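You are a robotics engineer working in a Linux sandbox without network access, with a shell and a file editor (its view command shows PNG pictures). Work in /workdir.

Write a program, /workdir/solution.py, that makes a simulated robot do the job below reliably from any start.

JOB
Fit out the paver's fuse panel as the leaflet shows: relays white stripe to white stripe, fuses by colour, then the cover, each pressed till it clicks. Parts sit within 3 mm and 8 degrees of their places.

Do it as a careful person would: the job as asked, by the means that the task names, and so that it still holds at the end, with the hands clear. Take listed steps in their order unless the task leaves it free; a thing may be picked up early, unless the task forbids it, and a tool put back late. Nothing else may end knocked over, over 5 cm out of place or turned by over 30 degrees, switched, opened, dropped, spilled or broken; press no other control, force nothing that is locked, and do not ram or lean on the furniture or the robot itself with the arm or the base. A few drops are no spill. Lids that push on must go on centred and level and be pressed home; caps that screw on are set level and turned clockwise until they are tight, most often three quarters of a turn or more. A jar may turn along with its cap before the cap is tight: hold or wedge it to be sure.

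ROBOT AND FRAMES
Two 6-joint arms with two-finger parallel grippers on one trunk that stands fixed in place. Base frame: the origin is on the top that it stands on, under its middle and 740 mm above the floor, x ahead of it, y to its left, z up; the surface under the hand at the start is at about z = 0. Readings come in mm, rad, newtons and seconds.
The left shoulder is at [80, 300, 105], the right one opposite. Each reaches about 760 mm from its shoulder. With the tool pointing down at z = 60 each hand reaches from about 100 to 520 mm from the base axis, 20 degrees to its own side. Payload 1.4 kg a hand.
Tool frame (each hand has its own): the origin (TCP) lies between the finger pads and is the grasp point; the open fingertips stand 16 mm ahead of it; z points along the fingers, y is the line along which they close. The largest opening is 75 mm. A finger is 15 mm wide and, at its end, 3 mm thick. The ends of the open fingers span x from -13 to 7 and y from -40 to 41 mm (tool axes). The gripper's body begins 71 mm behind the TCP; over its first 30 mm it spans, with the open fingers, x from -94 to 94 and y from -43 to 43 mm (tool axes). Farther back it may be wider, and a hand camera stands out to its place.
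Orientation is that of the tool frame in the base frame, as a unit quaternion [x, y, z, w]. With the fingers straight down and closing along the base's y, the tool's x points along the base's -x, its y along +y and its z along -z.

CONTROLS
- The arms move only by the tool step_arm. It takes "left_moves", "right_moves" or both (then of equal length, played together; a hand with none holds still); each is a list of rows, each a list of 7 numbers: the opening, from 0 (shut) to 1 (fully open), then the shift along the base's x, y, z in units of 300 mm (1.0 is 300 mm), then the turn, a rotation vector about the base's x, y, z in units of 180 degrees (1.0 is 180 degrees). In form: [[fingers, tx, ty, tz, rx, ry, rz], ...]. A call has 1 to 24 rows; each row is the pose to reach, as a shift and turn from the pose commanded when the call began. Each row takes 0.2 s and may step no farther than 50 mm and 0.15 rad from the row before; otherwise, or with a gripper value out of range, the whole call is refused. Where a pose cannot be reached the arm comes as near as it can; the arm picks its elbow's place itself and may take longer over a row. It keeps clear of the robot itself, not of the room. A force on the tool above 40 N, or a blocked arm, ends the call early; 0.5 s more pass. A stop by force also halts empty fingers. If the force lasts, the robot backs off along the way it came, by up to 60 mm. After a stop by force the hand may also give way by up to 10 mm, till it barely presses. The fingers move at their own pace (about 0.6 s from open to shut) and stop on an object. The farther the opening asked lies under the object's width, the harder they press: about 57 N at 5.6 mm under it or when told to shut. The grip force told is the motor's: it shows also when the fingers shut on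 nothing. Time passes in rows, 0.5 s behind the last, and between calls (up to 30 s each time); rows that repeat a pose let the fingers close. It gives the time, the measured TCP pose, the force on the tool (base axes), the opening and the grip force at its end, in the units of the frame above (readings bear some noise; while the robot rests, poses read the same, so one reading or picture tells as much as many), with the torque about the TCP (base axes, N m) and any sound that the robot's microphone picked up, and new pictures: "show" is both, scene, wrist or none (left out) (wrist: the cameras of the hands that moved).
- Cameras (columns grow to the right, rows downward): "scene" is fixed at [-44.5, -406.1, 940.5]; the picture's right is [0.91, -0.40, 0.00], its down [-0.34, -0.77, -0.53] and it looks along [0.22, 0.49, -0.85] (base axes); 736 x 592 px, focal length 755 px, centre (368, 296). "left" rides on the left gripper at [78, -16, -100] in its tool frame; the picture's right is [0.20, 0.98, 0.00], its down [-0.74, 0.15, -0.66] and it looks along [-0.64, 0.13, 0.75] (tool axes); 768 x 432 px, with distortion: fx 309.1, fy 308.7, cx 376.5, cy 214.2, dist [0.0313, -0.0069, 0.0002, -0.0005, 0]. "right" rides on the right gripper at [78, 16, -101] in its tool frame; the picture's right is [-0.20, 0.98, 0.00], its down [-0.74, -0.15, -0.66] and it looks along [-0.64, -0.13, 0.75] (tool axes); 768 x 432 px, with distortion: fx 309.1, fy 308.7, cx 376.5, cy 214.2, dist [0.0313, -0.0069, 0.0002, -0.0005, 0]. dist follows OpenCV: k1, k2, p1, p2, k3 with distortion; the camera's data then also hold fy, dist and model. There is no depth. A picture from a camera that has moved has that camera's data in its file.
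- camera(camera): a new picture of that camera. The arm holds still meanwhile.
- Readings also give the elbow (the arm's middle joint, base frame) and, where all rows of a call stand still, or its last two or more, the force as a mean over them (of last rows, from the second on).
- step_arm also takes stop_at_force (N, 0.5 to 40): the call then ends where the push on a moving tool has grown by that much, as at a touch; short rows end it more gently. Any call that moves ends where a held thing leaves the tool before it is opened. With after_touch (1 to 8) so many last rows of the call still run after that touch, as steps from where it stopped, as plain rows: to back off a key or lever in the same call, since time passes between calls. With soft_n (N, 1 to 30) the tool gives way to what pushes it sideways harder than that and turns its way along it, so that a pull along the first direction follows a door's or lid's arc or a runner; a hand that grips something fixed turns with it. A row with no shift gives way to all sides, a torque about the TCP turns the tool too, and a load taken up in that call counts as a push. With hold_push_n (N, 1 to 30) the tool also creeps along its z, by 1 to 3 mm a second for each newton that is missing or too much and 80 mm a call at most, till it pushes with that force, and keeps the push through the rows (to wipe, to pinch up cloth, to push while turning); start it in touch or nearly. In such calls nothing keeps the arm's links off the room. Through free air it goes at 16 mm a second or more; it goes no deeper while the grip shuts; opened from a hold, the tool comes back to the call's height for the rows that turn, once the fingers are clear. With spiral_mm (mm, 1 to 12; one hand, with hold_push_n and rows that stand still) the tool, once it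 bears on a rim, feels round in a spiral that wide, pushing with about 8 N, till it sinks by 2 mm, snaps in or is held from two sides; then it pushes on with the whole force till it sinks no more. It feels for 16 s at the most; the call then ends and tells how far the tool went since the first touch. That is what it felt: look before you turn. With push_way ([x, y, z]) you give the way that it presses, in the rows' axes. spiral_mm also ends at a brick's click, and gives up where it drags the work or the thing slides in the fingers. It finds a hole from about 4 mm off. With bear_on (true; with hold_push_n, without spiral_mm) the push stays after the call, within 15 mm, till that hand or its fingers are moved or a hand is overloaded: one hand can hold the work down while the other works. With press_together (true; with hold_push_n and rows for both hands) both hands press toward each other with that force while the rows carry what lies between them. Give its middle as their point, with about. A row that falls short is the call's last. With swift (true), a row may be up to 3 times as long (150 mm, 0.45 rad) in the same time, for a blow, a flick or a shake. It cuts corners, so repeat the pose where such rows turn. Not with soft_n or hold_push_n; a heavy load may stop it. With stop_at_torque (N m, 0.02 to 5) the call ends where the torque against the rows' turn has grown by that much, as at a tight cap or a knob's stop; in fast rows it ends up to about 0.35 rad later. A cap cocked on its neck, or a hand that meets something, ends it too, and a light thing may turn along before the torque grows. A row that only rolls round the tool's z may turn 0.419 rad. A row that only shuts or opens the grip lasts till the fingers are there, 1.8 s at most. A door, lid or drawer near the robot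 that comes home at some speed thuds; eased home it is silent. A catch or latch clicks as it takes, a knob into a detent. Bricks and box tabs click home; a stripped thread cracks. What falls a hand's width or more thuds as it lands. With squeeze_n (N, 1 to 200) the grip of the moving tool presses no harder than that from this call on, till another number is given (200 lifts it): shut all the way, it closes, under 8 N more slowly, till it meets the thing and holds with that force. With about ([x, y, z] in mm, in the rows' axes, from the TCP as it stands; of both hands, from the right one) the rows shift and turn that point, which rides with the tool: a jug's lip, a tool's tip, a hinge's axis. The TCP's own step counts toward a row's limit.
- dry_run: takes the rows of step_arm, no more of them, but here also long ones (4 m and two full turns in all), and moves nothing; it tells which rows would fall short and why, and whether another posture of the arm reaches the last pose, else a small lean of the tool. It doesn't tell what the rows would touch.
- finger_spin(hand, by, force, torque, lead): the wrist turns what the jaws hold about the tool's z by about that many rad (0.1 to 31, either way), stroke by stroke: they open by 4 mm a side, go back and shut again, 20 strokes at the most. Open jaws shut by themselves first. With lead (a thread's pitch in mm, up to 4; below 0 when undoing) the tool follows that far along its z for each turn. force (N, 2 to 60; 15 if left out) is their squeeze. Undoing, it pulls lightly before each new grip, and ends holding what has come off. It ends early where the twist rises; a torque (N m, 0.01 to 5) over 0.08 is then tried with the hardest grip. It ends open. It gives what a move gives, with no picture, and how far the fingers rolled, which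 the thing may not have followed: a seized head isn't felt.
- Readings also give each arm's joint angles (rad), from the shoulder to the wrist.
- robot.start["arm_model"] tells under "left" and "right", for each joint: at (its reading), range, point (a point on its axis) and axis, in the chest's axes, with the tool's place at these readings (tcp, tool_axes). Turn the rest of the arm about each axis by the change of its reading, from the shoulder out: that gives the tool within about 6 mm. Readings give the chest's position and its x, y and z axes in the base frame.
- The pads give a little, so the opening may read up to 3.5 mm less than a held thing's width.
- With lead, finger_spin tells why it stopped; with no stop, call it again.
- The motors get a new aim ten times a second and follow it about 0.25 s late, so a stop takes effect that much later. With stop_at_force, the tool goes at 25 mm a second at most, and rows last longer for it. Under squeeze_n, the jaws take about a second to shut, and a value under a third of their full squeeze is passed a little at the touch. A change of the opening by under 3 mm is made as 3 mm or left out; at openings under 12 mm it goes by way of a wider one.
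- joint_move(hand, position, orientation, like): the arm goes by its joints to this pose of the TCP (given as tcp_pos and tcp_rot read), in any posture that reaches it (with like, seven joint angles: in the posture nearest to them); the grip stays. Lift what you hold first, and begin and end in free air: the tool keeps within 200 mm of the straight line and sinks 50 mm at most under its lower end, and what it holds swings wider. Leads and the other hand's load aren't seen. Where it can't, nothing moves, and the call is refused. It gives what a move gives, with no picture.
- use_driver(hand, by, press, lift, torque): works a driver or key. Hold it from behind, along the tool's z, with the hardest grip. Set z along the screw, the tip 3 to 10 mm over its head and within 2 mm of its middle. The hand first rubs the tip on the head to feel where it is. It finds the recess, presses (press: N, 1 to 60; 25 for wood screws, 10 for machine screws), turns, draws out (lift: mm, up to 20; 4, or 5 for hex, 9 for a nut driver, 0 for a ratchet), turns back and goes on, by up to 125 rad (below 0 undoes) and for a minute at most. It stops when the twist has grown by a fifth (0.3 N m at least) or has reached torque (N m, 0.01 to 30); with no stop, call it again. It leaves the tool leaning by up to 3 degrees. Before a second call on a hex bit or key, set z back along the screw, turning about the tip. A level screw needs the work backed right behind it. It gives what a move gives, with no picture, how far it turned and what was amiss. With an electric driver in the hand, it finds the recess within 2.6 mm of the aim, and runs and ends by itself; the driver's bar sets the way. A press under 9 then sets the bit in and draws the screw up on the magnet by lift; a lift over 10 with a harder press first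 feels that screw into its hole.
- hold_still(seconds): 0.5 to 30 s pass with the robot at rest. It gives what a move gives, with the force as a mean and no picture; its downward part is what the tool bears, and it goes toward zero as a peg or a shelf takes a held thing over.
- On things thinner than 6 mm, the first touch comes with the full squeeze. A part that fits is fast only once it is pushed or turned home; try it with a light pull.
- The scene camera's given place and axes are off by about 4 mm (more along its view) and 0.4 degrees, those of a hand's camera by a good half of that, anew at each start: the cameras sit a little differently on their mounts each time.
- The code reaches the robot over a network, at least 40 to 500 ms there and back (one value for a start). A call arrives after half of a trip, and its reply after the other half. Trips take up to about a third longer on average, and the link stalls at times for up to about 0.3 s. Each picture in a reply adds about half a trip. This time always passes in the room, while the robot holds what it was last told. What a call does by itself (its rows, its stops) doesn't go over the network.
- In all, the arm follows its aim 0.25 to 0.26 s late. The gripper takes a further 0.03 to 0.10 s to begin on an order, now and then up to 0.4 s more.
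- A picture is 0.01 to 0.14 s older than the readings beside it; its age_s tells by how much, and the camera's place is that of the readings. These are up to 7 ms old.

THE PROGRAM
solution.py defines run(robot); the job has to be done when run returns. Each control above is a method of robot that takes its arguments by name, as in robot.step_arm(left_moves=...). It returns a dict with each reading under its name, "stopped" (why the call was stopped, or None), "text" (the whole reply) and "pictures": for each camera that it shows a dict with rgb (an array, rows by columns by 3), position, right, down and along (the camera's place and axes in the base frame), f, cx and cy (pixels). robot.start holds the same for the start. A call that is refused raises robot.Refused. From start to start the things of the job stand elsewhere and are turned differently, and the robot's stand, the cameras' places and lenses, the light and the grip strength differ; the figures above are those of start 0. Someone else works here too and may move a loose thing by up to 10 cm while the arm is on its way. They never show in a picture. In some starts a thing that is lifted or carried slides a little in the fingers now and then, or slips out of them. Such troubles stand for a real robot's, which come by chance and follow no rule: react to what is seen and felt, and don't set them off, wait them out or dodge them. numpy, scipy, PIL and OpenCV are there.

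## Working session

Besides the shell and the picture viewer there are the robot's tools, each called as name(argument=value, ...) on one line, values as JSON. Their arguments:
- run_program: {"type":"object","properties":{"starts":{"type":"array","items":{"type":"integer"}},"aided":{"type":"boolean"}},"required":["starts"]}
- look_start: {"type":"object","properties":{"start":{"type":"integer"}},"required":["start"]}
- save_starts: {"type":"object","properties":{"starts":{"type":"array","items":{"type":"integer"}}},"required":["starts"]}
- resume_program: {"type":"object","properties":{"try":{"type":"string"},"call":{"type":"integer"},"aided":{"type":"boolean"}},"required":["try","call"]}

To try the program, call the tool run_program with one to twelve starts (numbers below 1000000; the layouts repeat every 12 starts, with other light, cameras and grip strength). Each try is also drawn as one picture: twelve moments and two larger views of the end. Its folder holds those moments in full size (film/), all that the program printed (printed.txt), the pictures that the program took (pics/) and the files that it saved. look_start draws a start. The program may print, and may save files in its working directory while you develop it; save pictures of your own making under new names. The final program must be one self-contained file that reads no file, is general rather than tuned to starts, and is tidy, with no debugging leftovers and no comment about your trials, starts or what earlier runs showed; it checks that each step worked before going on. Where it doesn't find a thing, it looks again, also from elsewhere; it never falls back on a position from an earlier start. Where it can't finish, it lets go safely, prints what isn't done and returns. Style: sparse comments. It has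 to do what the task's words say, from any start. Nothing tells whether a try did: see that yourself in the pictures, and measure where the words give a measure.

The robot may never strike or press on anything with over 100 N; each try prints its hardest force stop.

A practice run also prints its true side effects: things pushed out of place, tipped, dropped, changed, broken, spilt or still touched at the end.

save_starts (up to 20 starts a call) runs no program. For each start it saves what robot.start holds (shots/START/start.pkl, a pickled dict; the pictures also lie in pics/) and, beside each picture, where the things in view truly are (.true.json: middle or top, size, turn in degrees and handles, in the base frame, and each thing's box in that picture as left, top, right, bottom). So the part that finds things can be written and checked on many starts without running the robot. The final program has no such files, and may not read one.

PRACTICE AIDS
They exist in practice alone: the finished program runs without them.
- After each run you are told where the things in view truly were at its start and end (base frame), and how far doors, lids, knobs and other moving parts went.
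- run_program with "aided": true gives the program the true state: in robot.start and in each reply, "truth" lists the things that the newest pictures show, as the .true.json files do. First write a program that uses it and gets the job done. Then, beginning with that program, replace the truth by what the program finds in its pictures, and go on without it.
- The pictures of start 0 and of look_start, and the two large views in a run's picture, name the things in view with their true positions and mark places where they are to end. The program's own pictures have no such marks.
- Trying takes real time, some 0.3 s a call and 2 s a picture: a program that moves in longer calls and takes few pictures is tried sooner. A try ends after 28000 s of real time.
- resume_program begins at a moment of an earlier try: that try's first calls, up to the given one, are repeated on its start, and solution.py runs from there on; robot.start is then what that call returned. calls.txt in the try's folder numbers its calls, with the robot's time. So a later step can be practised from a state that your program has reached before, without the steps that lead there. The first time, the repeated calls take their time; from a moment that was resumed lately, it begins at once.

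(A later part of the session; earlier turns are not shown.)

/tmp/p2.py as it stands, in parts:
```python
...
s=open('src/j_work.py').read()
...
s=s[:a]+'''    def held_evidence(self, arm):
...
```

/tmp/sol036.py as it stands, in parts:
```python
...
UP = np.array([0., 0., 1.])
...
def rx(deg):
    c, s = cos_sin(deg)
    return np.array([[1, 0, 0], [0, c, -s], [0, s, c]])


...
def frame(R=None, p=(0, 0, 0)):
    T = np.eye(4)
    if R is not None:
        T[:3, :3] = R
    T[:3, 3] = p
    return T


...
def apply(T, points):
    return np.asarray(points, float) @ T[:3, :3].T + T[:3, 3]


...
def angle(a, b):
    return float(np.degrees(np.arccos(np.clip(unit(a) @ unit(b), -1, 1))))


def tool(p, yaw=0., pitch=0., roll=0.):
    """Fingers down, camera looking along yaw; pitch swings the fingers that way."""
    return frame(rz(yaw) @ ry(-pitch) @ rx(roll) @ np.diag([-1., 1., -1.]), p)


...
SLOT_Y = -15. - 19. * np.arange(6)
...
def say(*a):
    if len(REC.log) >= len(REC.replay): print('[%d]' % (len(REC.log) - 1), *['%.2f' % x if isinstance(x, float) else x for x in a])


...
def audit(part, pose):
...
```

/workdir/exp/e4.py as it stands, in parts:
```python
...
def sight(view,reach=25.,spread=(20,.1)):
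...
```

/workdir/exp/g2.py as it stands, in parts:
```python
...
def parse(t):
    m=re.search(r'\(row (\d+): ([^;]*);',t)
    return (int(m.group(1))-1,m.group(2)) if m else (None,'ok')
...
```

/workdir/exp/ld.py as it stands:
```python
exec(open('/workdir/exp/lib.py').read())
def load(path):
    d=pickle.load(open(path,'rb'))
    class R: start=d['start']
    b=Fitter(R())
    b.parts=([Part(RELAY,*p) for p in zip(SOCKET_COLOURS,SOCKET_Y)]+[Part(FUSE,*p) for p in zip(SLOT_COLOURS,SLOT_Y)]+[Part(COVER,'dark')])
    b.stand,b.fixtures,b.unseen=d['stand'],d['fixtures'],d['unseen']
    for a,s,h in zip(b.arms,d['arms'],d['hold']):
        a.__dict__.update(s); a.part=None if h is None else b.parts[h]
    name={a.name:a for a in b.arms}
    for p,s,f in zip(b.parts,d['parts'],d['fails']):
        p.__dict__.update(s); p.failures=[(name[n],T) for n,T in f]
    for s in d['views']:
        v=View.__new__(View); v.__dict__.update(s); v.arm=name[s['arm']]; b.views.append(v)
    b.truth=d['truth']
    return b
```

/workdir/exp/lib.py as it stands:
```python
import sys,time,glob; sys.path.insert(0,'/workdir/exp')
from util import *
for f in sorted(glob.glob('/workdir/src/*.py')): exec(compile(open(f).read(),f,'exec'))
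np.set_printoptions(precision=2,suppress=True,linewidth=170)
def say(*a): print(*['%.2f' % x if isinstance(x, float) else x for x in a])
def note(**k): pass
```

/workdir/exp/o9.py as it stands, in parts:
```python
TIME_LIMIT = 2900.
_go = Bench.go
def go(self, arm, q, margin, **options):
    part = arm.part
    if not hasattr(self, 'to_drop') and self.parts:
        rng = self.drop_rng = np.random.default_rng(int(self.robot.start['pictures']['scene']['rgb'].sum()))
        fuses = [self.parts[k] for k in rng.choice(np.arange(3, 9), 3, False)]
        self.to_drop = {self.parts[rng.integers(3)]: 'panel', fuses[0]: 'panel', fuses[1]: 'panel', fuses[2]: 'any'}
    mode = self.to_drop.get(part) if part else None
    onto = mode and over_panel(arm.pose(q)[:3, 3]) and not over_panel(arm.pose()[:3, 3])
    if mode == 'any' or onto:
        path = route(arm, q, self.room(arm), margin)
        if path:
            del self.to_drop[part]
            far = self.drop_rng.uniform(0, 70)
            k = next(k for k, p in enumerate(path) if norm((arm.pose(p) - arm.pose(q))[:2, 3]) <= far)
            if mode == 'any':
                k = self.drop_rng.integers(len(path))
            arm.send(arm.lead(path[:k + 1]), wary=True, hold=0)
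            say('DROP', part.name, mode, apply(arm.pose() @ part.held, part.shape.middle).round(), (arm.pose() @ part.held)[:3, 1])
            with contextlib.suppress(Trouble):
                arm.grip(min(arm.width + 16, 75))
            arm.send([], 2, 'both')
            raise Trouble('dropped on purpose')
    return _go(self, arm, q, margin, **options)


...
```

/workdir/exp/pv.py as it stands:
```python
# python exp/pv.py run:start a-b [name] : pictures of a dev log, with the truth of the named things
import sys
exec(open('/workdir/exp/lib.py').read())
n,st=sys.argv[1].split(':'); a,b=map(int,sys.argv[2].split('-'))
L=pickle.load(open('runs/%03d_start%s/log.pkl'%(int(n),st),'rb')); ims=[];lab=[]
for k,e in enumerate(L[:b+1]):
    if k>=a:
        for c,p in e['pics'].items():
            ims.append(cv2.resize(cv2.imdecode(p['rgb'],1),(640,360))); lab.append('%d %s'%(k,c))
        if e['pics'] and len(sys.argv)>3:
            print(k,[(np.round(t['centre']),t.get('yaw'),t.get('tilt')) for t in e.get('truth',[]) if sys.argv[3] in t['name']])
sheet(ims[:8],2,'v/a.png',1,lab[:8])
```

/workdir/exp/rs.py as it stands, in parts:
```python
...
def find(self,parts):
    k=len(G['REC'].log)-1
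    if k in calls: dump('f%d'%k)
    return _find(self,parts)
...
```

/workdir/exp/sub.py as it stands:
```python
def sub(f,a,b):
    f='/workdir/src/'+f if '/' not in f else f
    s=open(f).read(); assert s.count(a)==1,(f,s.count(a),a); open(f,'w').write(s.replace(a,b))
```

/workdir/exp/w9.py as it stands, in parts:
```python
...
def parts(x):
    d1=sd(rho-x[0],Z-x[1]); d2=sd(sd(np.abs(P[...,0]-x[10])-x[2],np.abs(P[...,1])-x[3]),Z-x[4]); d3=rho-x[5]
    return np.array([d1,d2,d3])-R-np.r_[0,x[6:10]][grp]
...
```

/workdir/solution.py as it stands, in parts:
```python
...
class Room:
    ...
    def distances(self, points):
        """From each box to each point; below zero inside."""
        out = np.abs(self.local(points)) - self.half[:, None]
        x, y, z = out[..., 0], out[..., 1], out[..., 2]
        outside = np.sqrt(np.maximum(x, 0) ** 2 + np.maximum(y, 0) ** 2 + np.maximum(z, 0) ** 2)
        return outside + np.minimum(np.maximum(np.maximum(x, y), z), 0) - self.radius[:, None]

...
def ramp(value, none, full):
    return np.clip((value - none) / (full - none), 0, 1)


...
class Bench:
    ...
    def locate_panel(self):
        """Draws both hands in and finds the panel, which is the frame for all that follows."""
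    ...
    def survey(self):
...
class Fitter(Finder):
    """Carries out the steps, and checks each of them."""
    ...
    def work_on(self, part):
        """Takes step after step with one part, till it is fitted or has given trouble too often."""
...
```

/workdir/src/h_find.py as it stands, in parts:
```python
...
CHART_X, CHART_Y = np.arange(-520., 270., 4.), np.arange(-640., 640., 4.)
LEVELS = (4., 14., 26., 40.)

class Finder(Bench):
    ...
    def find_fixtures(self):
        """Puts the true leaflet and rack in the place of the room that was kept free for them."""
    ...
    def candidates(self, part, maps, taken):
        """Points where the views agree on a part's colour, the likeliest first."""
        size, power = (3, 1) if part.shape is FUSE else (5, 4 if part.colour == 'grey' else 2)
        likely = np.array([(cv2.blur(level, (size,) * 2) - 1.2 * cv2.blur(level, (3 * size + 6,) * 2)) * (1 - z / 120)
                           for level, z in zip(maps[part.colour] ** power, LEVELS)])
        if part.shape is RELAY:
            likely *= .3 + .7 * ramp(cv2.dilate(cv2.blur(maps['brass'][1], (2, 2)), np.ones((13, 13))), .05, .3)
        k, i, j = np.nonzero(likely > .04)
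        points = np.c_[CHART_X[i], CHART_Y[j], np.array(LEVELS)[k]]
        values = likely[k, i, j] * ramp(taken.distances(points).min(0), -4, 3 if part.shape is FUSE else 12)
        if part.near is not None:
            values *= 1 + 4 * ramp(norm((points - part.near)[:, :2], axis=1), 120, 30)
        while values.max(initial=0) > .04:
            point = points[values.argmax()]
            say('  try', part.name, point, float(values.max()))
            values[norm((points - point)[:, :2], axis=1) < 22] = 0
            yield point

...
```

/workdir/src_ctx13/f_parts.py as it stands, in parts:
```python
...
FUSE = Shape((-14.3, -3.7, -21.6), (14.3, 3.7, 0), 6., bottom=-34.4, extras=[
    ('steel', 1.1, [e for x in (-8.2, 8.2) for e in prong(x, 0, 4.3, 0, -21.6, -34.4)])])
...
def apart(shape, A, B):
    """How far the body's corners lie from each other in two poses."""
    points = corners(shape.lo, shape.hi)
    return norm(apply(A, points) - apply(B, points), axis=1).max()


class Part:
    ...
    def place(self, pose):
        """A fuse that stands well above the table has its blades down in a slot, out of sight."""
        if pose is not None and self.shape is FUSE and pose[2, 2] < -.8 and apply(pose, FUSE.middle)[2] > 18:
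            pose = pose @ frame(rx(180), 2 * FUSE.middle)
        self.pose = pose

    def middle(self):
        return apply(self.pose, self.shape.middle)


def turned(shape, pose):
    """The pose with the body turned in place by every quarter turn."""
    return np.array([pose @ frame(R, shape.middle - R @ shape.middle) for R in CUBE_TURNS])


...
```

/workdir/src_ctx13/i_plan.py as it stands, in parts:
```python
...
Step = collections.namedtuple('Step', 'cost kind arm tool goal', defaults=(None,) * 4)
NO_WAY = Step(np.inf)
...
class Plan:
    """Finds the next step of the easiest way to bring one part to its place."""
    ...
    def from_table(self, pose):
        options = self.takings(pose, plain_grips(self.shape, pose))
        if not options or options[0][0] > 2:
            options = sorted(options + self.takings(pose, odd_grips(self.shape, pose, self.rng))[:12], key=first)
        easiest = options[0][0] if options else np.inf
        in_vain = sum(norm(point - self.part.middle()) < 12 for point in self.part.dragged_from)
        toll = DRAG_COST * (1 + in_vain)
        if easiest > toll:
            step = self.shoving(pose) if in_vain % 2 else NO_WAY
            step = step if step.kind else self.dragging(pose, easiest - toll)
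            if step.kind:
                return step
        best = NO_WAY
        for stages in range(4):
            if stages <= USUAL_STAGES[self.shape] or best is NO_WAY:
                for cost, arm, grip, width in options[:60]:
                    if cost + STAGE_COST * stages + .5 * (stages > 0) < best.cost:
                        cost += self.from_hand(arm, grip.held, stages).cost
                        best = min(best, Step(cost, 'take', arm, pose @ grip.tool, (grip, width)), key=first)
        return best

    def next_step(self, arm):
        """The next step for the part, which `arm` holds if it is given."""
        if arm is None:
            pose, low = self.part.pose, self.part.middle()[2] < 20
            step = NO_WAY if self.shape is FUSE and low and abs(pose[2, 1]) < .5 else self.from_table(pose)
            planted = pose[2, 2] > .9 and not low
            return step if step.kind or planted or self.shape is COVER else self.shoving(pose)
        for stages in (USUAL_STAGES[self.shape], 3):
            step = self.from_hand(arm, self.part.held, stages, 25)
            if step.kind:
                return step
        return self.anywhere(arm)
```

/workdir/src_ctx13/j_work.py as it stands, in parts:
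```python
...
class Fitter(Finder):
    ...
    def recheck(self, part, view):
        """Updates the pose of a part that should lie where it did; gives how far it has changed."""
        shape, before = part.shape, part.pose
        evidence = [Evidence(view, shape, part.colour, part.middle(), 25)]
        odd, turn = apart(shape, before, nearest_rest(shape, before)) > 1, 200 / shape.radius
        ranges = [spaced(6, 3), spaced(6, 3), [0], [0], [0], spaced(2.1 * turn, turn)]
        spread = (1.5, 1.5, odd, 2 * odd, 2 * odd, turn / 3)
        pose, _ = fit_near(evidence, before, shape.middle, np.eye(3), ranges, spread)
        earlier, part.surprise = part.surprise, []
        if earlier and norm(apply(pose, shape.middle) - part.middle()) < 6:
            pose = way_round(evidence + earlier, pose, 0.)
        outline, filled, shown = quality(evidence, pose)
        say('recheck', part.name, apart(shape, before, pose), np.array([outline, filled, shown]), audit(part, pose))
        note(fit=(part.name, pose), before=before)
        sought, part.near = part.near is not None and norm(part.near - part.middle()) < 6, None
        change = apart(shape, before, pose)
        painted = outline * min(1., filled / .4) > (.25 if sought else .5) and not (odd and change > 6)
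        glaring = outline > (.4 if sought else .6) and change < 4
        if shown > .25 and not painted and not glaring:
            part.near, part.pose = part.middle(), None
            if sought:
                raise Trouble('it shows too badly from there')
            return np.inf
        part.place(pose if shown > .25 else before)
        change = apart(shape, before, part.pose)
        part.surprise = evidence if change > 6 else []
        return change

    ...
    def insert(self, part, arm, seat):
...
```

```bash
cd /workdir; awk -F'[][]' '$2>=753 && $2<=1125 || /^[a-z]/' runs/036_start128/say.txt | grep -v -E "sight|down|reset|way round|try |push|track" | cut -c1-150 | head -90; python exp/pv.py 36:128 757-790 "yellow fuse"
```

```text
brown relay: dropped on purpose
orange fuse: dropped on purpose
[753] measure yellow fuse 1.09 lean 88 [-4.2  0.1 13.8] 0.91 err [-0.8 -0.7 -1.8] tilt 88/89
[753] == yellow fuse pivot right 0.51 [  46. -100.   55.] tilt 46 t=1249
[755] DROP yellow fuse any [ -1. -61.  79.] [ 0.59  0.08 -0.8 ]
yellow fuse: dropped on purpose
[763]   fit yellow fuse [ 13.4  -68.43  45.99] [-0.04 -0.01 -1.  ] 2 0.56 1.00
[763]   fit yellow fuse [ 13.4  -68.42  46.02] [-0.04 -0.01 -1.  ] 2 0.56 1.00
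[763]   fit yellow fuse [ 58.62 -75.45  -1.92] [ 0.02  1.   -0.07] 2 0.39 0.50
[763]   fit yellow fuse [ 58.74 -75.41  -2.13] [ 0.02  1.   -0.07] 2 0.39 0.49
[763]   fit yellow fuse [ 10.11 -43.41  36.72] [-0.31 -0.95  0.01] 2 0.23 0.43
[763]   fit yellow fuse [ 23.69 305.75   7.36] [-0.41  0.77 -0.49] 1 0.41 0.54
[763]   fit yellow fuse [  -5.6  -146.37   13.45] [-0.97 -0.19 -0.15] 2 0.18 0.11
[763]   fit yellow fuse [  7.89 265.08  28.78] [-0.36  0.78 -0.51] 1 0.37 0.59
[763]   fit yellow fuse [ -8.57 242.95  40.97] [-0.99 -0.13 -0.05] 2 0.29 0.14
[763]   fit yellow fuse [ -3.84 145.    14.38] [-0.03  1.   -0.02] 1 0.28 0.15
[763]   fit yellow fuse [-22.17 132.32  39.5 ] [ 0.62  0.66 -0.43] 2 0.32 0.00
[763] == yellow fuse take right 0.82 [ 11. -70.  63.] tilt 15 t=1267
[767] recheck yellow fuse 24.02 [0.64 1.   1.  ] err [-0.6 -0.7  0.3] tilt 176/180
[771]   fit yellow fuse [ 26.41 -61.11  24.69] [-0.68  0.73  0.07] 2 0.27 0.78
[771]   fit yellow fuse [ 13.16 -68.82  46.2 ] [-0.03 -0.03 -1.  ] 2 0.56 1.00
[771]   fit yellow fuse [ 49.5  -83.62   4.14] [ 0.16 -0.99 -0.04] 2 0.26 0.41
[771]   fit yellow fuse [ 13.51 -54.84  41.32] [-0.34 -0.92  0.18] 2 0.20 0.69
[771]   fit yellow fuse [ 64.58 -87.12  -2.36] [ 0.13 -0.98  0.13] 2 0.31 0.38
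[771]   fit yellow fuse [   6.37 -142.54   20.01] [0.03 0.94 0.35] 2 0.22 0.06
[771] == yellow fuse take right 0.81 [ 11. -71.  63.] tilt 15 t=1287
[775] recheck yellow fuse 23.83 [0.61 1.   1.  ] err [-1.1 -0.1  0.2] tilt 176/180
yellow fuse: it shows too badly from there
[779]   fit yellow fuse [ 13.38 -68.03  45.57] [-0.03 -0.01 -1.  ] 2 0.63 0.99
[779] == yellow fuse take right 1.57 [  9. -72.  62.] tilt 30 t=1304
[783] recheck yellow fuse 23.61 [0.72 1.   1.  ] err [-0.2 -0.9 -0.7] tilt 179/180
yellow fuse: it shows too badly from there
[783] == green fuse take right 3.00 [ -77. -165.   18.] tilt 15 t=1312
[787] recheck green fuse 0.91 [0.6 1.  1. ] err [0.4 0.6 0.1] tilt 90/89
[795] gripped 27.40 28.60
[796] measure green fuse 1.75 lean 103 [-18.   -0.8  19.9] 0.75 err [ 2.3 -0.1 -1.8] tilt 88/89
[805] == green fuse take right 0.50 [-138.   17.   17.] tilt 0 t=1344
[809] recheck green fuse 4.23 [1.09 1.   1.  ] err [-0.3 -1.1  0.1] tilt 90/89
[819] gripped 28.10 28.60
[820] measure green fuse 1.12 lean 88 [-0.3  0.2 16. ] 0.98 err [ 0.  -0.3 -0.5] tilt 89/90
[820] == green fuse pivot right 0.49 [  47. -100.   59.] tilt 46 t=1363
[830]   pivoted [-2.35  0.77 -0.35  0.54 -1.92 -0.51] 5.10
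[832] measure green fuse 2.44 lean 6 [-2.3  0.1 15.4] 0.90 
[832] == green fuse insert right 0.39 [  0. -57.  73.] tilt 6 t=1386
[858] inserted False 6.48 [ 0.82 -1.14  6.35  0.12 -0.09 -0.06]
  [870] STOPPED stopped in row 4 (right hand): the force on the tool passed its limit at 40 N (the readings are from after the stop); the commanded po
[871] pressed False [-14.78  -1.53   1.67  -0.01   0.06   0.  ]
green fuse: it did not click
[872] == green fuse take left 0.47 [ -0. -49.  71.] tilt 15 t=1224
[883] recheck green fuse 11.67 [0.44 0.98 1.  ] err [-4.   2.3  1.5] tilt 7/22
[887]   fit green fuse [ -6.14 -54.36  51.26] [-0.36 -0.1   0.93] 2 0.63 0.83
[887] == green fuse take left 1.89 [ -9. -52.  68.] tilt 15 t=1469
[891] recheck green fuse 1.74 [0.63 1.   1.  ] err [-1.1 -0.3 -0.3] tilt 21/22
[897] gripped 29.20 28.60
[898] measure green fuse 4.24 lean 16 [0.8 0.3 6.8] 0.83 err [-0.8  0.7  0. ] tilt 5/8
[898] == green fuse insert left 0.06 [  0. -52.  65.] tilt 17 t=1486
[916] inserted True 10.40 [-1.14 -0.16 -0.1   0.2   0.02 -1.1 ]
[918] == blue fuse take right 0.54 [  -1. -229.   17.] tilt 0 t=1449
[928] recheck blue fuse 0.58 [0.96 1.   1.  ] err [ 0.7 -0.   0.1] tilt 90/89
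[933] gripped 28.10 28.60
[934] measure blue fuse 0.98 lean 89 [-4.2  0.1 12.7] 0.94 err [-0.8 -0.1 -0.8] tilt 89/89
[934] == blue fuse pivot right 0.54 [  47. -100.   54.] tilt 47 t=1537
[943]   pivoted [ 1.86  0.45  1.56  0.82 -2.84 -0.55] 4.80
[945] measure blue fuse 1.10 lean 16 [-4.8  0.  11.3] 0.85 err [ 0.1  0.5 -0.7] tilt 14/16
[945] == blue fuse insert right 0.06 [  0. -80.  67.] tilt 16 t=1557
blue fuse: something is in the way
[957] == blue fuse insert right 1.26 [  0. -80.  68.] tilt 16 t=1573
[985] inserted False 18.77 [ 1.64  1.15 18.93  0.43 -0.58 -0.31]
[991] measure blue fuse 3.41 lean 27 [-7.  -0.1 13.6] 0.63 err [ 1.3  3.5 -2.8] tilt 12/14
[991] == blue fuse insert right 1.59 [  0. -84.  67.] tilt 27 t=1610
[1017] inserted False 18.08 [ 2.72  6.78 18.94  1.63 -0.73  0.54]
[1040] inserted False 18.16 [ 1.63  3.84 18.85  1.06 -0.7   0.5 ]
[1063] inserted False 17.26 [ 3.47  3.05 17.98  0.8  -0.71 -0.11]
[1080] inserted False 15.47 [ 4.21  3.02 16.42  1.23 -0.96  0.04]
[1094] inserted False 6.58 [-2.01 -4.49  6.77 -1.13  0.84 -0.19]
[1103] pressed False [ -8.32  -6.53 -13.01  -0.04   0.03  -0.  ]
blue fuse: it did not click
[1105] == blue fuse take left 0.50 [ -0. -68.  71.] tilt 15 t=1519
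[1115] recheck blue fuse 24.20 [0.28 0.14 1.  ] err [ 9.6  7.  20. ] tilt 176/89
[1125]   fit blue fuse [-12.35 -69.62  40.72] [0.03 1.   0.04] 2 0.60 0.87
[1125] == blue fuse take left 4.18 [-12. -64.  54.] tilt 6 t=1777
green fuse: dropped on purpose
757 [(array([344., -18.,  53.]), 38.0, 180)]
761 [(array([344., -18.,  53.]), 38.0, 180)]
763 [(array([344., -18.,  53.]), 38.0, 180)]
767 [(array([344., -18.,  53.]), 38.0, 180)]
769 [(array([344., -18.,  53.]), 38.0, 180)]
771 [(array([344., -18.,  53.]), 38.0, 180)]
775 [(array([344., -18.,  53.]), 38.0, 180)]
777 [(array([344., -18.,  53.]), 38.0, 180)]
779 [(array([344., -18.,  53.]), 38.0, 180)]
783 [(array([344., -18.,  53.]), 38.0, 180)]
787 [(array([344., -18.,  53.]), 38.0, 180)]
```

View /workdir/v/a.png

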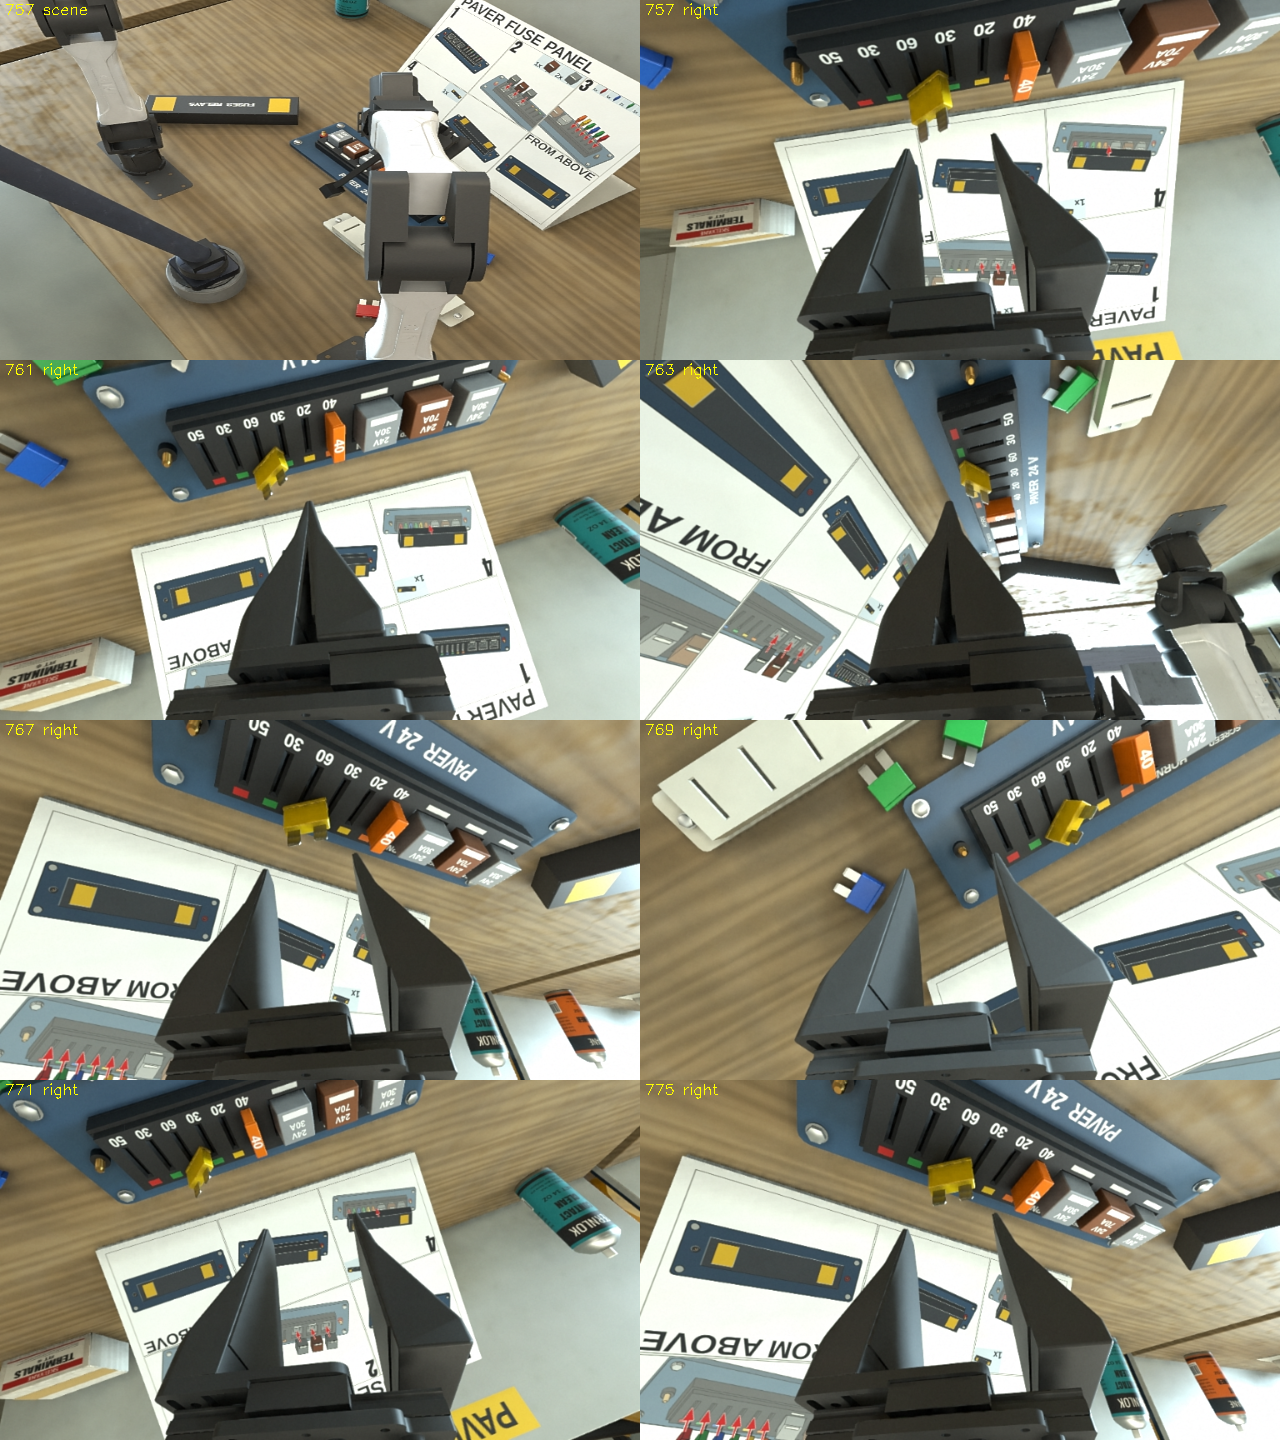

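```bash
cd /workdir; export OMP_NUM_THREADS=1 OPENBLAS_NUM_THREADS=1
(python exp/rs.py /tmp/sol036.py 36:128:763,771,779,1125 /tmp/st/s128 > /tmp/r128.txt 2>&1 &
python exp/rs.py /tmp/sol036.py 36:120:697,705,720,735,749,998,1047,1055 /tmp/st/s120 > /tmp/r120.txt 2>&1 ; wait); cat /tmp/r128.txt /tmp/r120.txt; awk -F'[][]' '$2>=692 && $2<=756 || $2>=990 && $2<=1003' runs/036_start120/say.txt | grep -v -E "sight|down|reset|try |push|track" | cut -c1-150 | grep -v -E " 0\.[0-3][0-9] [01]\.[0-9]+$" | head -60; python exp/pv.py 36:120 692-753 "blue fuse"
```

```text
brown relay: dropped on purpose
orange fuse: dropped on purpose
yellow fuse: dropped on purpose
dumped f763
dumped p763
dumped f771
dumped p771
yellow fuse: it shows too badly from there
dumped f779
dumped p779
yellow fuse: it shows too badly from there
green fuse: it did not click
blue fuse: something is in the way
blue fuse: it did not click
[1125] sight right reach 0.73 [ 0.05  0.78 -0.52  0.06 -0.1   0.14]
dumped f1125
[1125]   try blue fuse [-20. -72.  40.] 2.59
[1125]   fit blue fuse [-12.35 -69.62  40.72] [0.03 1.   0.04] 2 0.60 0.87
dumped p1125
[1125] == blue fuse take left 4.18 [-12. -64.  54.] tilt 6 t=1777
brown relay: dropped on purpose
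green fuse: dropped on purpose
blue fuse: dropped on purpose
dumped f697
dumped p697
dumped f705
dumped p705
blue fuse: it shows too badly from there
dumped f720
dumped p720
dumped f735
dumped p735
dumped f749
dumped p749
blue fuse: it shows too badly from there
green fuse: dropped on purpose
blue fuse: it shows too badly from there
dumped f998
dumped p998
blue fuse: it did not click
dumped p1047
[1055] sight left reach 0.71 [ 0.16 -0.82  0.43 -0.1   0.01 -0.11]
dumped f1055
[1055]   try blue fuse [  4. -76.  40.] 2.57
[1055]   fit blue fuse [ -2.51 -74.96  45.4 ] [-0.12  0.61 -0.78] 2 0.66 0.84
dumped p1055
[1055] == blue fuse take left 10.92 [ -3. -63.  55.] tilt 45 t=1785
[697]   fit blue fuse [ -22.38 -156.87   20.76] [ 0.04  0.06 -1.  ] 2 0.67 0.97
[697] == blue fuse take left 0.64 [ -23. -158.   39.] tilt 0 t=1133
[701]   way round 190.06 [220. 220. 190.]
[701] recheck blue fuse 24.76 [0.7  0.95 1.  ] 
[705]   fit blue fuse [ -22.58 -158.14   19.9 ] [-0.01 -0.01 -1.  ] 2 0.63 0.96
[705] == blue fuse drag right 3.20 [ -40. -178.   44.] tilt 3 t=675
[715]   way round 223.88 [244. 244. 224.]
[715] recheck blue fuse 23.59 [0.7 1.  1. ] 
[720]   fit blue fuse [ -22.14 -158.06   19.2 ] [-0.01 -0.04 -1.  ] 2 0.58 1.00
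[720]   fit blue fuse [ -22.15 -158.04   19.23] [-0.01 -0.04 -1.  ] 2 0.58 1.00
[720]   fit blue fuse [ -22.13 -158.05   19.24] [-0.01 -0.04 -1.  ] 2 0.58 1.00
[720]   fit blue fuse [ -20.92 -162.74   26.93] [ 0.   -0.01 -1.  ] 2 0.43 0.90
[720] == blue fuse drag right 3.31 [ -43. -177.   44.] tilt 5 t=1183
[724]   way round 214.81 [223. 223. 215.]
[724] recheck blue fuse 1.81 [1.09 0.95 1.  ] 
[729]   touched [-0.04  0.57 -3.36  0.01 -0.01  0.  ] -5.00
[730]   dragged [29.3  27.14 -2.39  0.   -0.   -0.  ] [29.16 27.05  0.  ] [-7.3, -6.6, -1.3]
[735]   fit blue fuse [  -9.74 -147.39   19.29] [ 0.   -0.02 -1.  ] 2 0.62 0.99
[735] == blue fuse drag left 6.65 [ -52. -141.   42.] tilt 22 t=1160
[745]   way round 215.56 [237. 237. 216.]
[745] recheck blue fuse 24.46 [0.6 1.  1. ] err [-1.1  0.9  0. ] tilt 178/180
[749]   fit blue fuse [ -10.5  -147.24   19.69] [-0.02  0.   -1.  ] 2 0.52 0.94
[749] == blue fuse drag left 6.72 [ -53. -141.   42.] tilt 22 t=1248
[753]   way round 219.30 [248. 248. 219.]
[753] recheck blue fuse 36.68 [0.62 1.   1.  ] err [-1.3  0.6 -0.1] tilt 180/180
[754] == green fuse drag left 0.13 [-164.  -76.   23.] tilt 1 t=1262
[990]   fit blue fuse [   0.81 -151.51   21.48] [ 0.09 -0.49 -0.87] 2 0.72 1.00
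[990] == blue fuse take left 3.42 [  -1. -142.   36.] tilt 30 t=1663
[994]   way round 74.34 [79. 79. 74.]
[994] recheck blue fuse 3.36 [0.37 0.41 1.  ] err [  1.6  -7.8 -11.4] tilt 31/152
[998]   fit blue fuse [   1.21 -152.74   21.14] [ 0.09 -0.5  -0.86] 2 0.71 0.79
[998] == blue fuse take left 3.32 [  -1. -143.   36.] tilt 30 t=1690
[1002]   way round 87.08 [87. 87. 70.]
[1002] recheck blue fuse 2.80 [0.35 0.54 1.  ] err [  1.3  -7.2 -10.3] tilt 27/152
692 []
695 []
697 []
701 []
703 []
705 []
715 []
718 []
720 []
724 []
733 [(array([320.,   2.,  27.]), 40.0, 180)]
735 [(array([320.,   2.,  27.]), 40.0, 180)]
745 [(array([320.,   2.,  27.]), 40.0, 180)]
747 [(array([320.,   2.,  27.]), 40.0, 180)]
749 [(array([320.,   2.,  27.]), 40.0, 180)]
753 [(array([320.,   2.,  27.]), 40.0, 180)]
```

View /workdir/v/a.png

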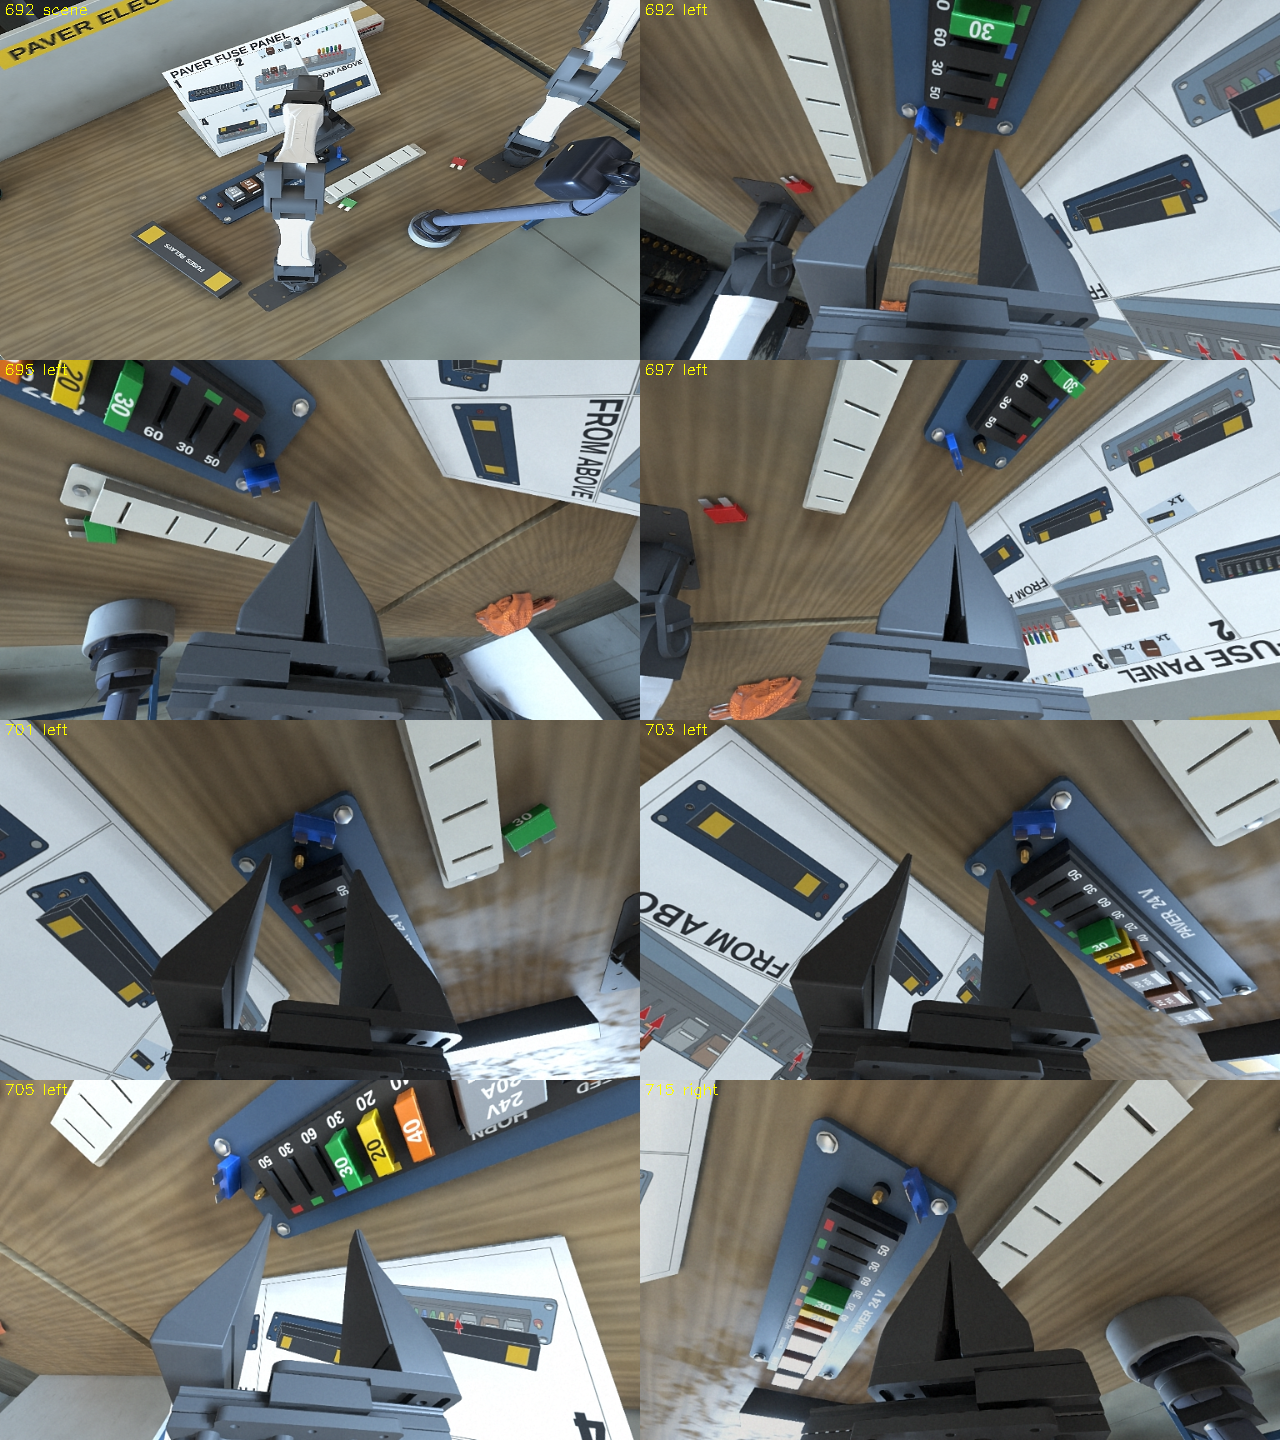

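```bash
cd /workdir; export OMP_NUM_THREADS=1 OPENBLAS_NUM_THREADS=1; python - <<'EOF'
import sys; sys.path.insert(0,'exp')
from sub import sub
sub('f_parts.py','''        """A fuse that stands well above the table has its blades down in a slot, out of sight."""
        if pose is not None and self.shape is FUSE and pose[2, 2] < -.8 and apply(pose, FUSE.middle)[2] > 18:
            pose = pose @ frame(rx(180), 2 * FUSE.middle)
        self.pose = pose
''','''        """A fuse that stands on the rack or right over a slot has its blades down in it, out of sight."""
        if pose is not None and self.shape is FUSE and pose[2, 2] < -.8:
            x, y, z = apply(pose, FUSE.middle)
            slotted = z > 40 and abs(x) < 4 and np.abs(y - SLOT_Y).min() < 4 and abs(pose[0, 0]) > .97
            if slotted or (24 < z < 40 and abs(x) > 60):
                pose = pose @ frame(rx(180), 2 * FUSE.middle)
        self.pose = pose
''')
sub('j_work.py','''        change = apart(shape, before, pose)
        painted = outline * min(1., filled / .4) > (.25 if sought else .5) and not (odd and change > 6)
        glaring = outline > (.4 if sought else .6) and change < 4
''','''        moved = min(apart(shape, T, pose) for T in turned(shape, before))
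        painted = outline * min(1., filled / .4) > (.25 if sought else .5) and not (odd and moved > 6)
        glaring = outline > (.4 if sought else .6) and apart(shape, before, pose) < 4
''')
sub('i_plan.py','self.part.middle()[2] < 20','self.part.middle()[2] < 17')
EOF
cat > exp/fs.py <<'EOF'
# python exp/fs.py state.pkl:partindex ... : finds a part in a saved state and plans its next step
exec(open('/workdir/exp/ld.py').read())
loud=say
for spec in sys.argv[1:]:
    if spec=='-q': say=lambda *a:None; continue
    f,k=spec.split(':'); b=load('/tmp/st/%s.pkl'%f); part=b.parts[int(k)]
    print('####',spec,part.name,'near',part.near,len(b.views)); t=time.time()
    b.find([part])
    if part.pose is None: print('not found'); continue
    print('found',part.middle(),part.pose[:3,2],'%.0f s'%(time.time()-t)); t=time.time()
    step=Plan(b,part).next_step(None)
    print(step.kind,step.arm and step.arm.name,step.cost,step.kind and (step.tool[:3,3],angle(step.tool[:3,2],-UP)),'%.0f s'%(time.time()-t))
EOF
python exp/fs.py -q s128_f763:4 s128_f771:4 s120_f697:6 s120_f705:6 s120_f735:6 s120_f998:6 > /tmp/a.txt 2>&1 & python exp/fs.py s125_f368:2 > /tmp/b.txt 2>&1; wait; cat /tmp/a.txt /tmp/b.txt
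```

```text
#### s128_f763:4 yellow fuse near [ -1.1  -61.18  36.  ] 2
found [ 13.4  -68.42  46.02] [-0.04 -0.01 -1.  ] 6 s
drag right 2.5030508827318583 (array([-20.07, -78.82,  69.63]), 10.129425669275163) 5 s
#### s128_f771:4 yellow fuse near [ 13.4  -68.42  46.02] 2
found [ 13.16 -68.82  46.2 ] [-0.03 -0.03 -1.  ] 3 s
drag left 2.5856019425667625 (array([-14.65, -78.15,  69.69]), 11.098691177965376) 4 s
#### s120_f697:6 blue fuse near [ -3.51 -97.62  36.  ] 2
found [ -22.38 -156.87   20.76] [ 0.04  0.06 -1.  ] 1 s
drag left 3.2504059120842133 (array([ -48.99, -172.39,   44.82]), 3.423954922835477) 12 s
#### s120_f705:6 blue fuse near [ -22.38 -156.87   20.76] 2
found [ -22.58 -158.14   19.9 ] [-0.01 -0.01 -1.  ] 1 s
drag right 3.0863474194456013 (array([ -50.83, -171.86,   43.79]), 1.1320066581931727) 10 s
#### s120_f735:6 blue fuse near [   7.5  -130.98   19.57] 2
found [  -9.74 -147.39   19.29] [ 0.   -0.02 -1.  ] 1 s
drag right 6.548200566968872 (array([ -50.63, -136.66,   42.09]), 17.686311178873645) 16 s
#### s120_f998:6 blue fuse near [   0.81 -151.51   21.48] 2
found [   1.21 -152.74   21.14] [ 0.09 -0.5  -0.86] 1 s
take right 9.825922253256216 (array([   4.01, -165.98,   27.34]), 14.999999999999996) 11 s
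#### s125_f368:2 grey relay near [11.78  9.19 49.29] 2
  try grey relay [ 44. -16.  26.] 0.56
  fit grey relay [ 47.21 -27.72  24.44] [-0.97  0.01  0.25] 2 0.43 1.00
  try grey relay [ 28. 148.  26.] 0.54
  fit grey relay [ 22.32 143.68  17.83] [ 0.4  -0.03  0.92] 2 0.24 0.98
  try grey relay [ 72. -36.   4.] 0.46
  fit grey relay [ 61.2  -32.96  13.9 ] [-0.79  0.61  0.  ] 1 0.40 1.00
  try grey relay [-40.  24.  26.] 0.45
  fit grey relay [-31.38  17.15  10.93] [-0.19 -0.07  0.98] 1 0.45 0.67
  try grey relay [ 44. -40.  26.] 0.43
  fit grey relay [ 47.06 -30.73  23.92] [-0.97  0.03  0.24] 2 0.41 1.00
  try grey relay [-40.   0.  26.] 0.41
  fit grey relay [-30.93  11.2   11.26] [-0.23  0.2   0.95] 1 0.53 0.80
  try grey relay [-24. 148.  26.] 0.39
  fit grey relay [-29.28 144.87  13.74] [-0.27  0.01  0.96] 2 0.36 0.92
  try grey relay [40. 24. 14.] 0.39
  fit grey relay [46.16 25.91 14.65] [-0.94  0.    0.33] 2 0.38 0.61
  try grey relay [-40. -24.  26.] 0.35
  fit grey relay [-31.38 -15.86  11.6 ] [-0.2   0.25  0.95] 1 0.26 0.98
  try grey relay [228. 256.   4.] 0.34
  fit grey relay [216.45 251.3   -1.94] [ 0.24 -0.97  0.07] 1 0.56 1.00
  try grey relay [ 72. -60.   4.] 0.34
  fit grey relay [ 79.95 -49.84  13.23] [ 0.46  0.86 -0.2 ] 1 0.29 0.93
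  try grey relay [180. 412.   4.] 0.33
  fit grey relay [166.32 403.02   4.34] [ 0.85 -0.41 -0.33] 1 0.25 0.98
  try grey relay [40. 48. 14.] 0.33
  fit grey relay [40.14 39.12 19.09] [-0.94  0.04  0.33] 2 0.29 0.49
  try grey relay [140. 396.   4.] 0.33
  fit grey relay [143.33 385.51  13.44] [ 0.93  0.17 -0.32] 1 0.38 0.93
  try grey relay [ -28. -140.   26.] 0.33
  fit grey relay [ -22.34 -137.16   11.87] [-0.19  0.9   0.39] 1 0.33 0.94
  try grey relay [164. 396.  14.] 0.32
  fit grey relay [157.09 388.62   5.95] [-0.96 -0.16  0.24] 1 0.39 1.00
  try grey relay [204. 176.   4.] 0.32
  fit grey relay [213.12 179.    12.96] [-0.27  0.92 -0.28] 1 0.79 1.00
found [213.12 179.    12.96] [-0.27  0.92 -0.28] 9 s
None None inf None 6 s
```

```bash
cd /workdir; export OMP_NUM_THREADS=1 OPENBLAS_NUM_THREADS=1; python - <<'EOF'
import sys; sys.path.insert(0,'exp')
from sub import sub
sub('h_find.py','LEVELS = (4., 14., 26., 40.)','LEVELS = (4., 14., 26., 40., 54.)')
sub('i_plan.py','''                        best = min(best, Step(cost, 'take', arm, pose @ grip.tool, (grip, width)), key=first)
        return best
''','''                        best = min(best, Step(cost, 'take', arm, pose @ grip.tool, (grip, width)), key=first)
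        if best is NO_WAY and options:
            # No grip leads on from here, but any of them will bring it into the open.
            cost, arm, grip, width = options[0]
            return Step(cost, 'take', arm, pose @ grip.tool, (grip, width))
        return best
''')
EOF
python exp/fs.py -q s128_f763:4 s128_f771:4 s120_f697:6 s120_f705:6 s120_f735:6 s120_f998:6 > /tmp/a.txt 2>&1 & python exp/fs.py s125_f352:2 s125_f368:2 > /tmp/b.txt 2>&1; wait; cat /tmp/a.txt /tmp/b.txt
```

```text
#### s128_f763:4 yellow fuse near [ -1.1  -61.18  36.  ] 2
found [ 13.4  -68.42  46.02] [-0.04 -0.01 -1.  ] 8 s
take right 0.8132976882347759 (array([ 10.82, -70.49,  62.61]), 14.999999999999996) 5 s
#### s128_f771:4 yellow fuse near [ 13.4  -68.42  46.02] 2
found [ 13.15 -68.83  46.24] [-0.03 -0.03 -1.  ] 4 s
take right 0.7957088088255478 (array([ 10.53, -70.78,  62.83]), 14.999999999999996) 3 s
#### s120_f697:6 blue fuse near [ -3.51 -97.62  36.  ] 2
found [ -22.38 -156.87   20.76] [ 0.04  0.06 -1.  ] 1 s
take left 0.41541925430897936 (array([ -22.02, -156.56,   37.94]), 0.0) 11 s
#### s120_f705:6 blue fuse near [ -22.38 -156.87   20.76] 2
found [ -22.58 -158.14   19.9 ] [-0.01 -0.01 -1.  ] 1 s
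take left 0.3859269349920889 (array([ -21.87, -157.33,   37.1 ]), 0.0) 9 s
#### s120_f735:6 blue fuse near [   7.5  -130.98   19.57] 2
found [  -9.74 -147.39   19.29] [ 0.   -0.02 -1.  ] 1 s
take left 2.2281645226873747 (array([  -9.06, -146.54,   33.43]), 0.35794284026218576) 13 s
#### s120_f998:6 blue fuse near [   0.81 -151.51   21.48] 2
found [   1.21 -152.74   21.14] [ 0.09 -0.5  -0.86] 1 s
take right 9.825922253256216 (array([   4.01, -165.98,   27.34]), 14.999999999999996) 10 s
#### s125_f352:2 grey relay near [-19.2   16.11  36.  ] 2
  try grey relay [44. 28. 26.] 0.53
  fit grey relay [34.39 29.74 19.2 ] [-0.88  0.42  0.2 ] 1 0.52 1.00
  try grey relay [-44.  16.  26.] 0.50
  fit grey relay [-41.69   8.09   3.03] [-0.1   0.26  0.96] 2 0.28 0.93
  try grey relay [20. 16. 54.] 0.47
  fit grey relay [11.79  9.19 49.27] [0.59 0.81 0.04] 2 0.62 0.94
found [11.79  9.19 49.27] [0.59 0.81 0.04] 4 s
take left 3.3981059195082084 (array([16.39, 15.47, 55.63]), 45.000000000000014) 0 s
#### s125_f368:2 grey relay near [11.78  9.19 49.29] 2
  try grey relay [ 44. -16.  26.] 0.56
  fit grey relay [ 47.21 -27.72  24.44] [-0.97  0.01  0.25] 2 0.43 1.00
  try grey relay [ 28. 148.  26.] 0.54
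  fit grey relay [ 22.32 143.68  17.83] [ 0.4  -0.03  0.92] 2 0.24 0.98
  try grey relay [ 72. -36.   4.] 0.46
  fit grey relay [ 61.2  -32.96  13.9 ] [-0.79  0.61  0.  ] 1 0.40 1.00
  try grey relay [-40.  24.  26.] 0.45
  fit grey relay [-31.38  17.15  10.93] [-0.19 -0.07  0.98] 1 0.45 0.67
  try grey relay [ 44. -40.  26.] 0.43
  fit grey relay [ 47.06 -30.73  23.92] [-0.97  0.03  0.24] 2 0.41 1.00
  try grey relay [-40.   0.  26.] 0.41
  fit grey relay [-30.93  11.2   11.26] [-0.23  0.2   0.95] 1 0.53 0.80
  try grey relay [-24. 148.  26.] 0.39
  fit grey relay [-29.28 144.87  13.74] [-0.27  0.01  0.96] 2 0.36 0.92
  try grey relay [40. 24. 14.] 0.39
  fit grey relay [46.16 25.91 14.65] [-0.94  0.    0.33] 2 0.38 0.61
  try grey relay [ 8.  8. 54.] 0.37
  fit grey relay [12.15  8.41 50.43] [0.58 0.82 0.02] 2 0.63 0.97
found [12.15  8.41 50.43] [0.58 0.82 0.02] 8 s
take left 3.462747666296217 (array([16.64, 14.77, 56.8 ]), 44.999999999999986) 0 s
```

```bash
cd /workdir; export OMP_NUM_THREADS=1 OPENBLAS_NUM_THREADS=1; python - <<'EOF'
import sys; sys.path.insert(0,'exp')
from sub import sub
sub('f_parts.py',"if slotted or (24 < z < 40 and abs(x) > 60):","if slotted or (18 < z < 40 and abs(x) > 60):")
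sub('h_find.py','''        values = likely[k, i, j] * ramp(taken.distances(points).min(0), -4, 3 if part.shape is FUSE else 12)
''','''        gaps = taken.distances(points).min(0)
        borne = (points[:, 2] < LEVELS[-1]) | (gaps < 25)
        values = likely[k, i, j] * borne * ramp(gaps, -4, 3 if part.shape is FUSE else 12)
''')
EOF
python exp/fs.py -q s128_f763:4 s120_f697:6 s125_f368:2 s125_f352:2
python - <<'EOF'
s=open('/workdir/exp/o9.py').read()
s=s.replace('TIME_LIMIT = 2900.','TIME_LIMIT = 1700.')
a=s.index("        fuses = [self.parts[k]"); b=s.index("    mode = self.to_drop")
s=s[:a]+"        self.to_drop = {p: 'panel' for p in self.parts[:-1]}\n"+s[b:]
s=s.replace("uniform(0, 70)","uniform(0, 90)")
s+='''

def some_parts(self):
    self.locate_panel()
    self.survey()
    self.find_fixtures()
    self.find(self.parts)
    say('found', [(part.name[:3], part.pose is not None and audit(part, part.pose)) for part in self.parts])
    for k in (1, 2, 3, 5, 4, 7, 6, 8):
        for _ in range(2):
            self.work_on(self.parts[k])


Fitter.do_job = some_parts
'''
open('/workdir/exp/o10.py','w').write(s)
EOF
python build.py dev exp/o10.py; cp solution.py /tmp/sol037.py; python -c "import ast;ast.parse(open('solution.py').read())"
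```

```text
#### s128_f763:4 yellow fuse near [ -1.1  -61.18  36.  ] 2
found [ 13.4  -68.42  46.02] [-0.04 -0.01 -1.  ] 5 s
take right 0.8132976882347759 (array([ 10.82, -70.49,  62.61]), 14.999999999999996) 4 s
#### s120_f697:6 blue fuse near [ -3.51 -97.62  36.  ] 2
found [ -22.38 -156.87   20.76] [ 0.04  0.06 -1.  ] 1 s
take left 0.41541925430897936 (array([ -22.02, -156.56,   37.94]), 0.0) 11 s
#### s125_f368:2 grey relay near [11.78  9.19 49.29] 2
found [12.15  8.41 50.43] [0.58 0.82 0.02] 6 s
take left 3.462747666296217 (array([16.64, 14.77, 56.8 ]), 44.999999999999986) 0 s
#### s125_f352:2 grey relay near [-19.2   16.11  36.  ] 2
found [11.79  9.19 49.27] [0.59 0.81 0.04] 2 s
take left 3.3981059195082084 (array([16.39, 15.47, 55.63]), 45.000000000000014) 0 s
2348 lines
```

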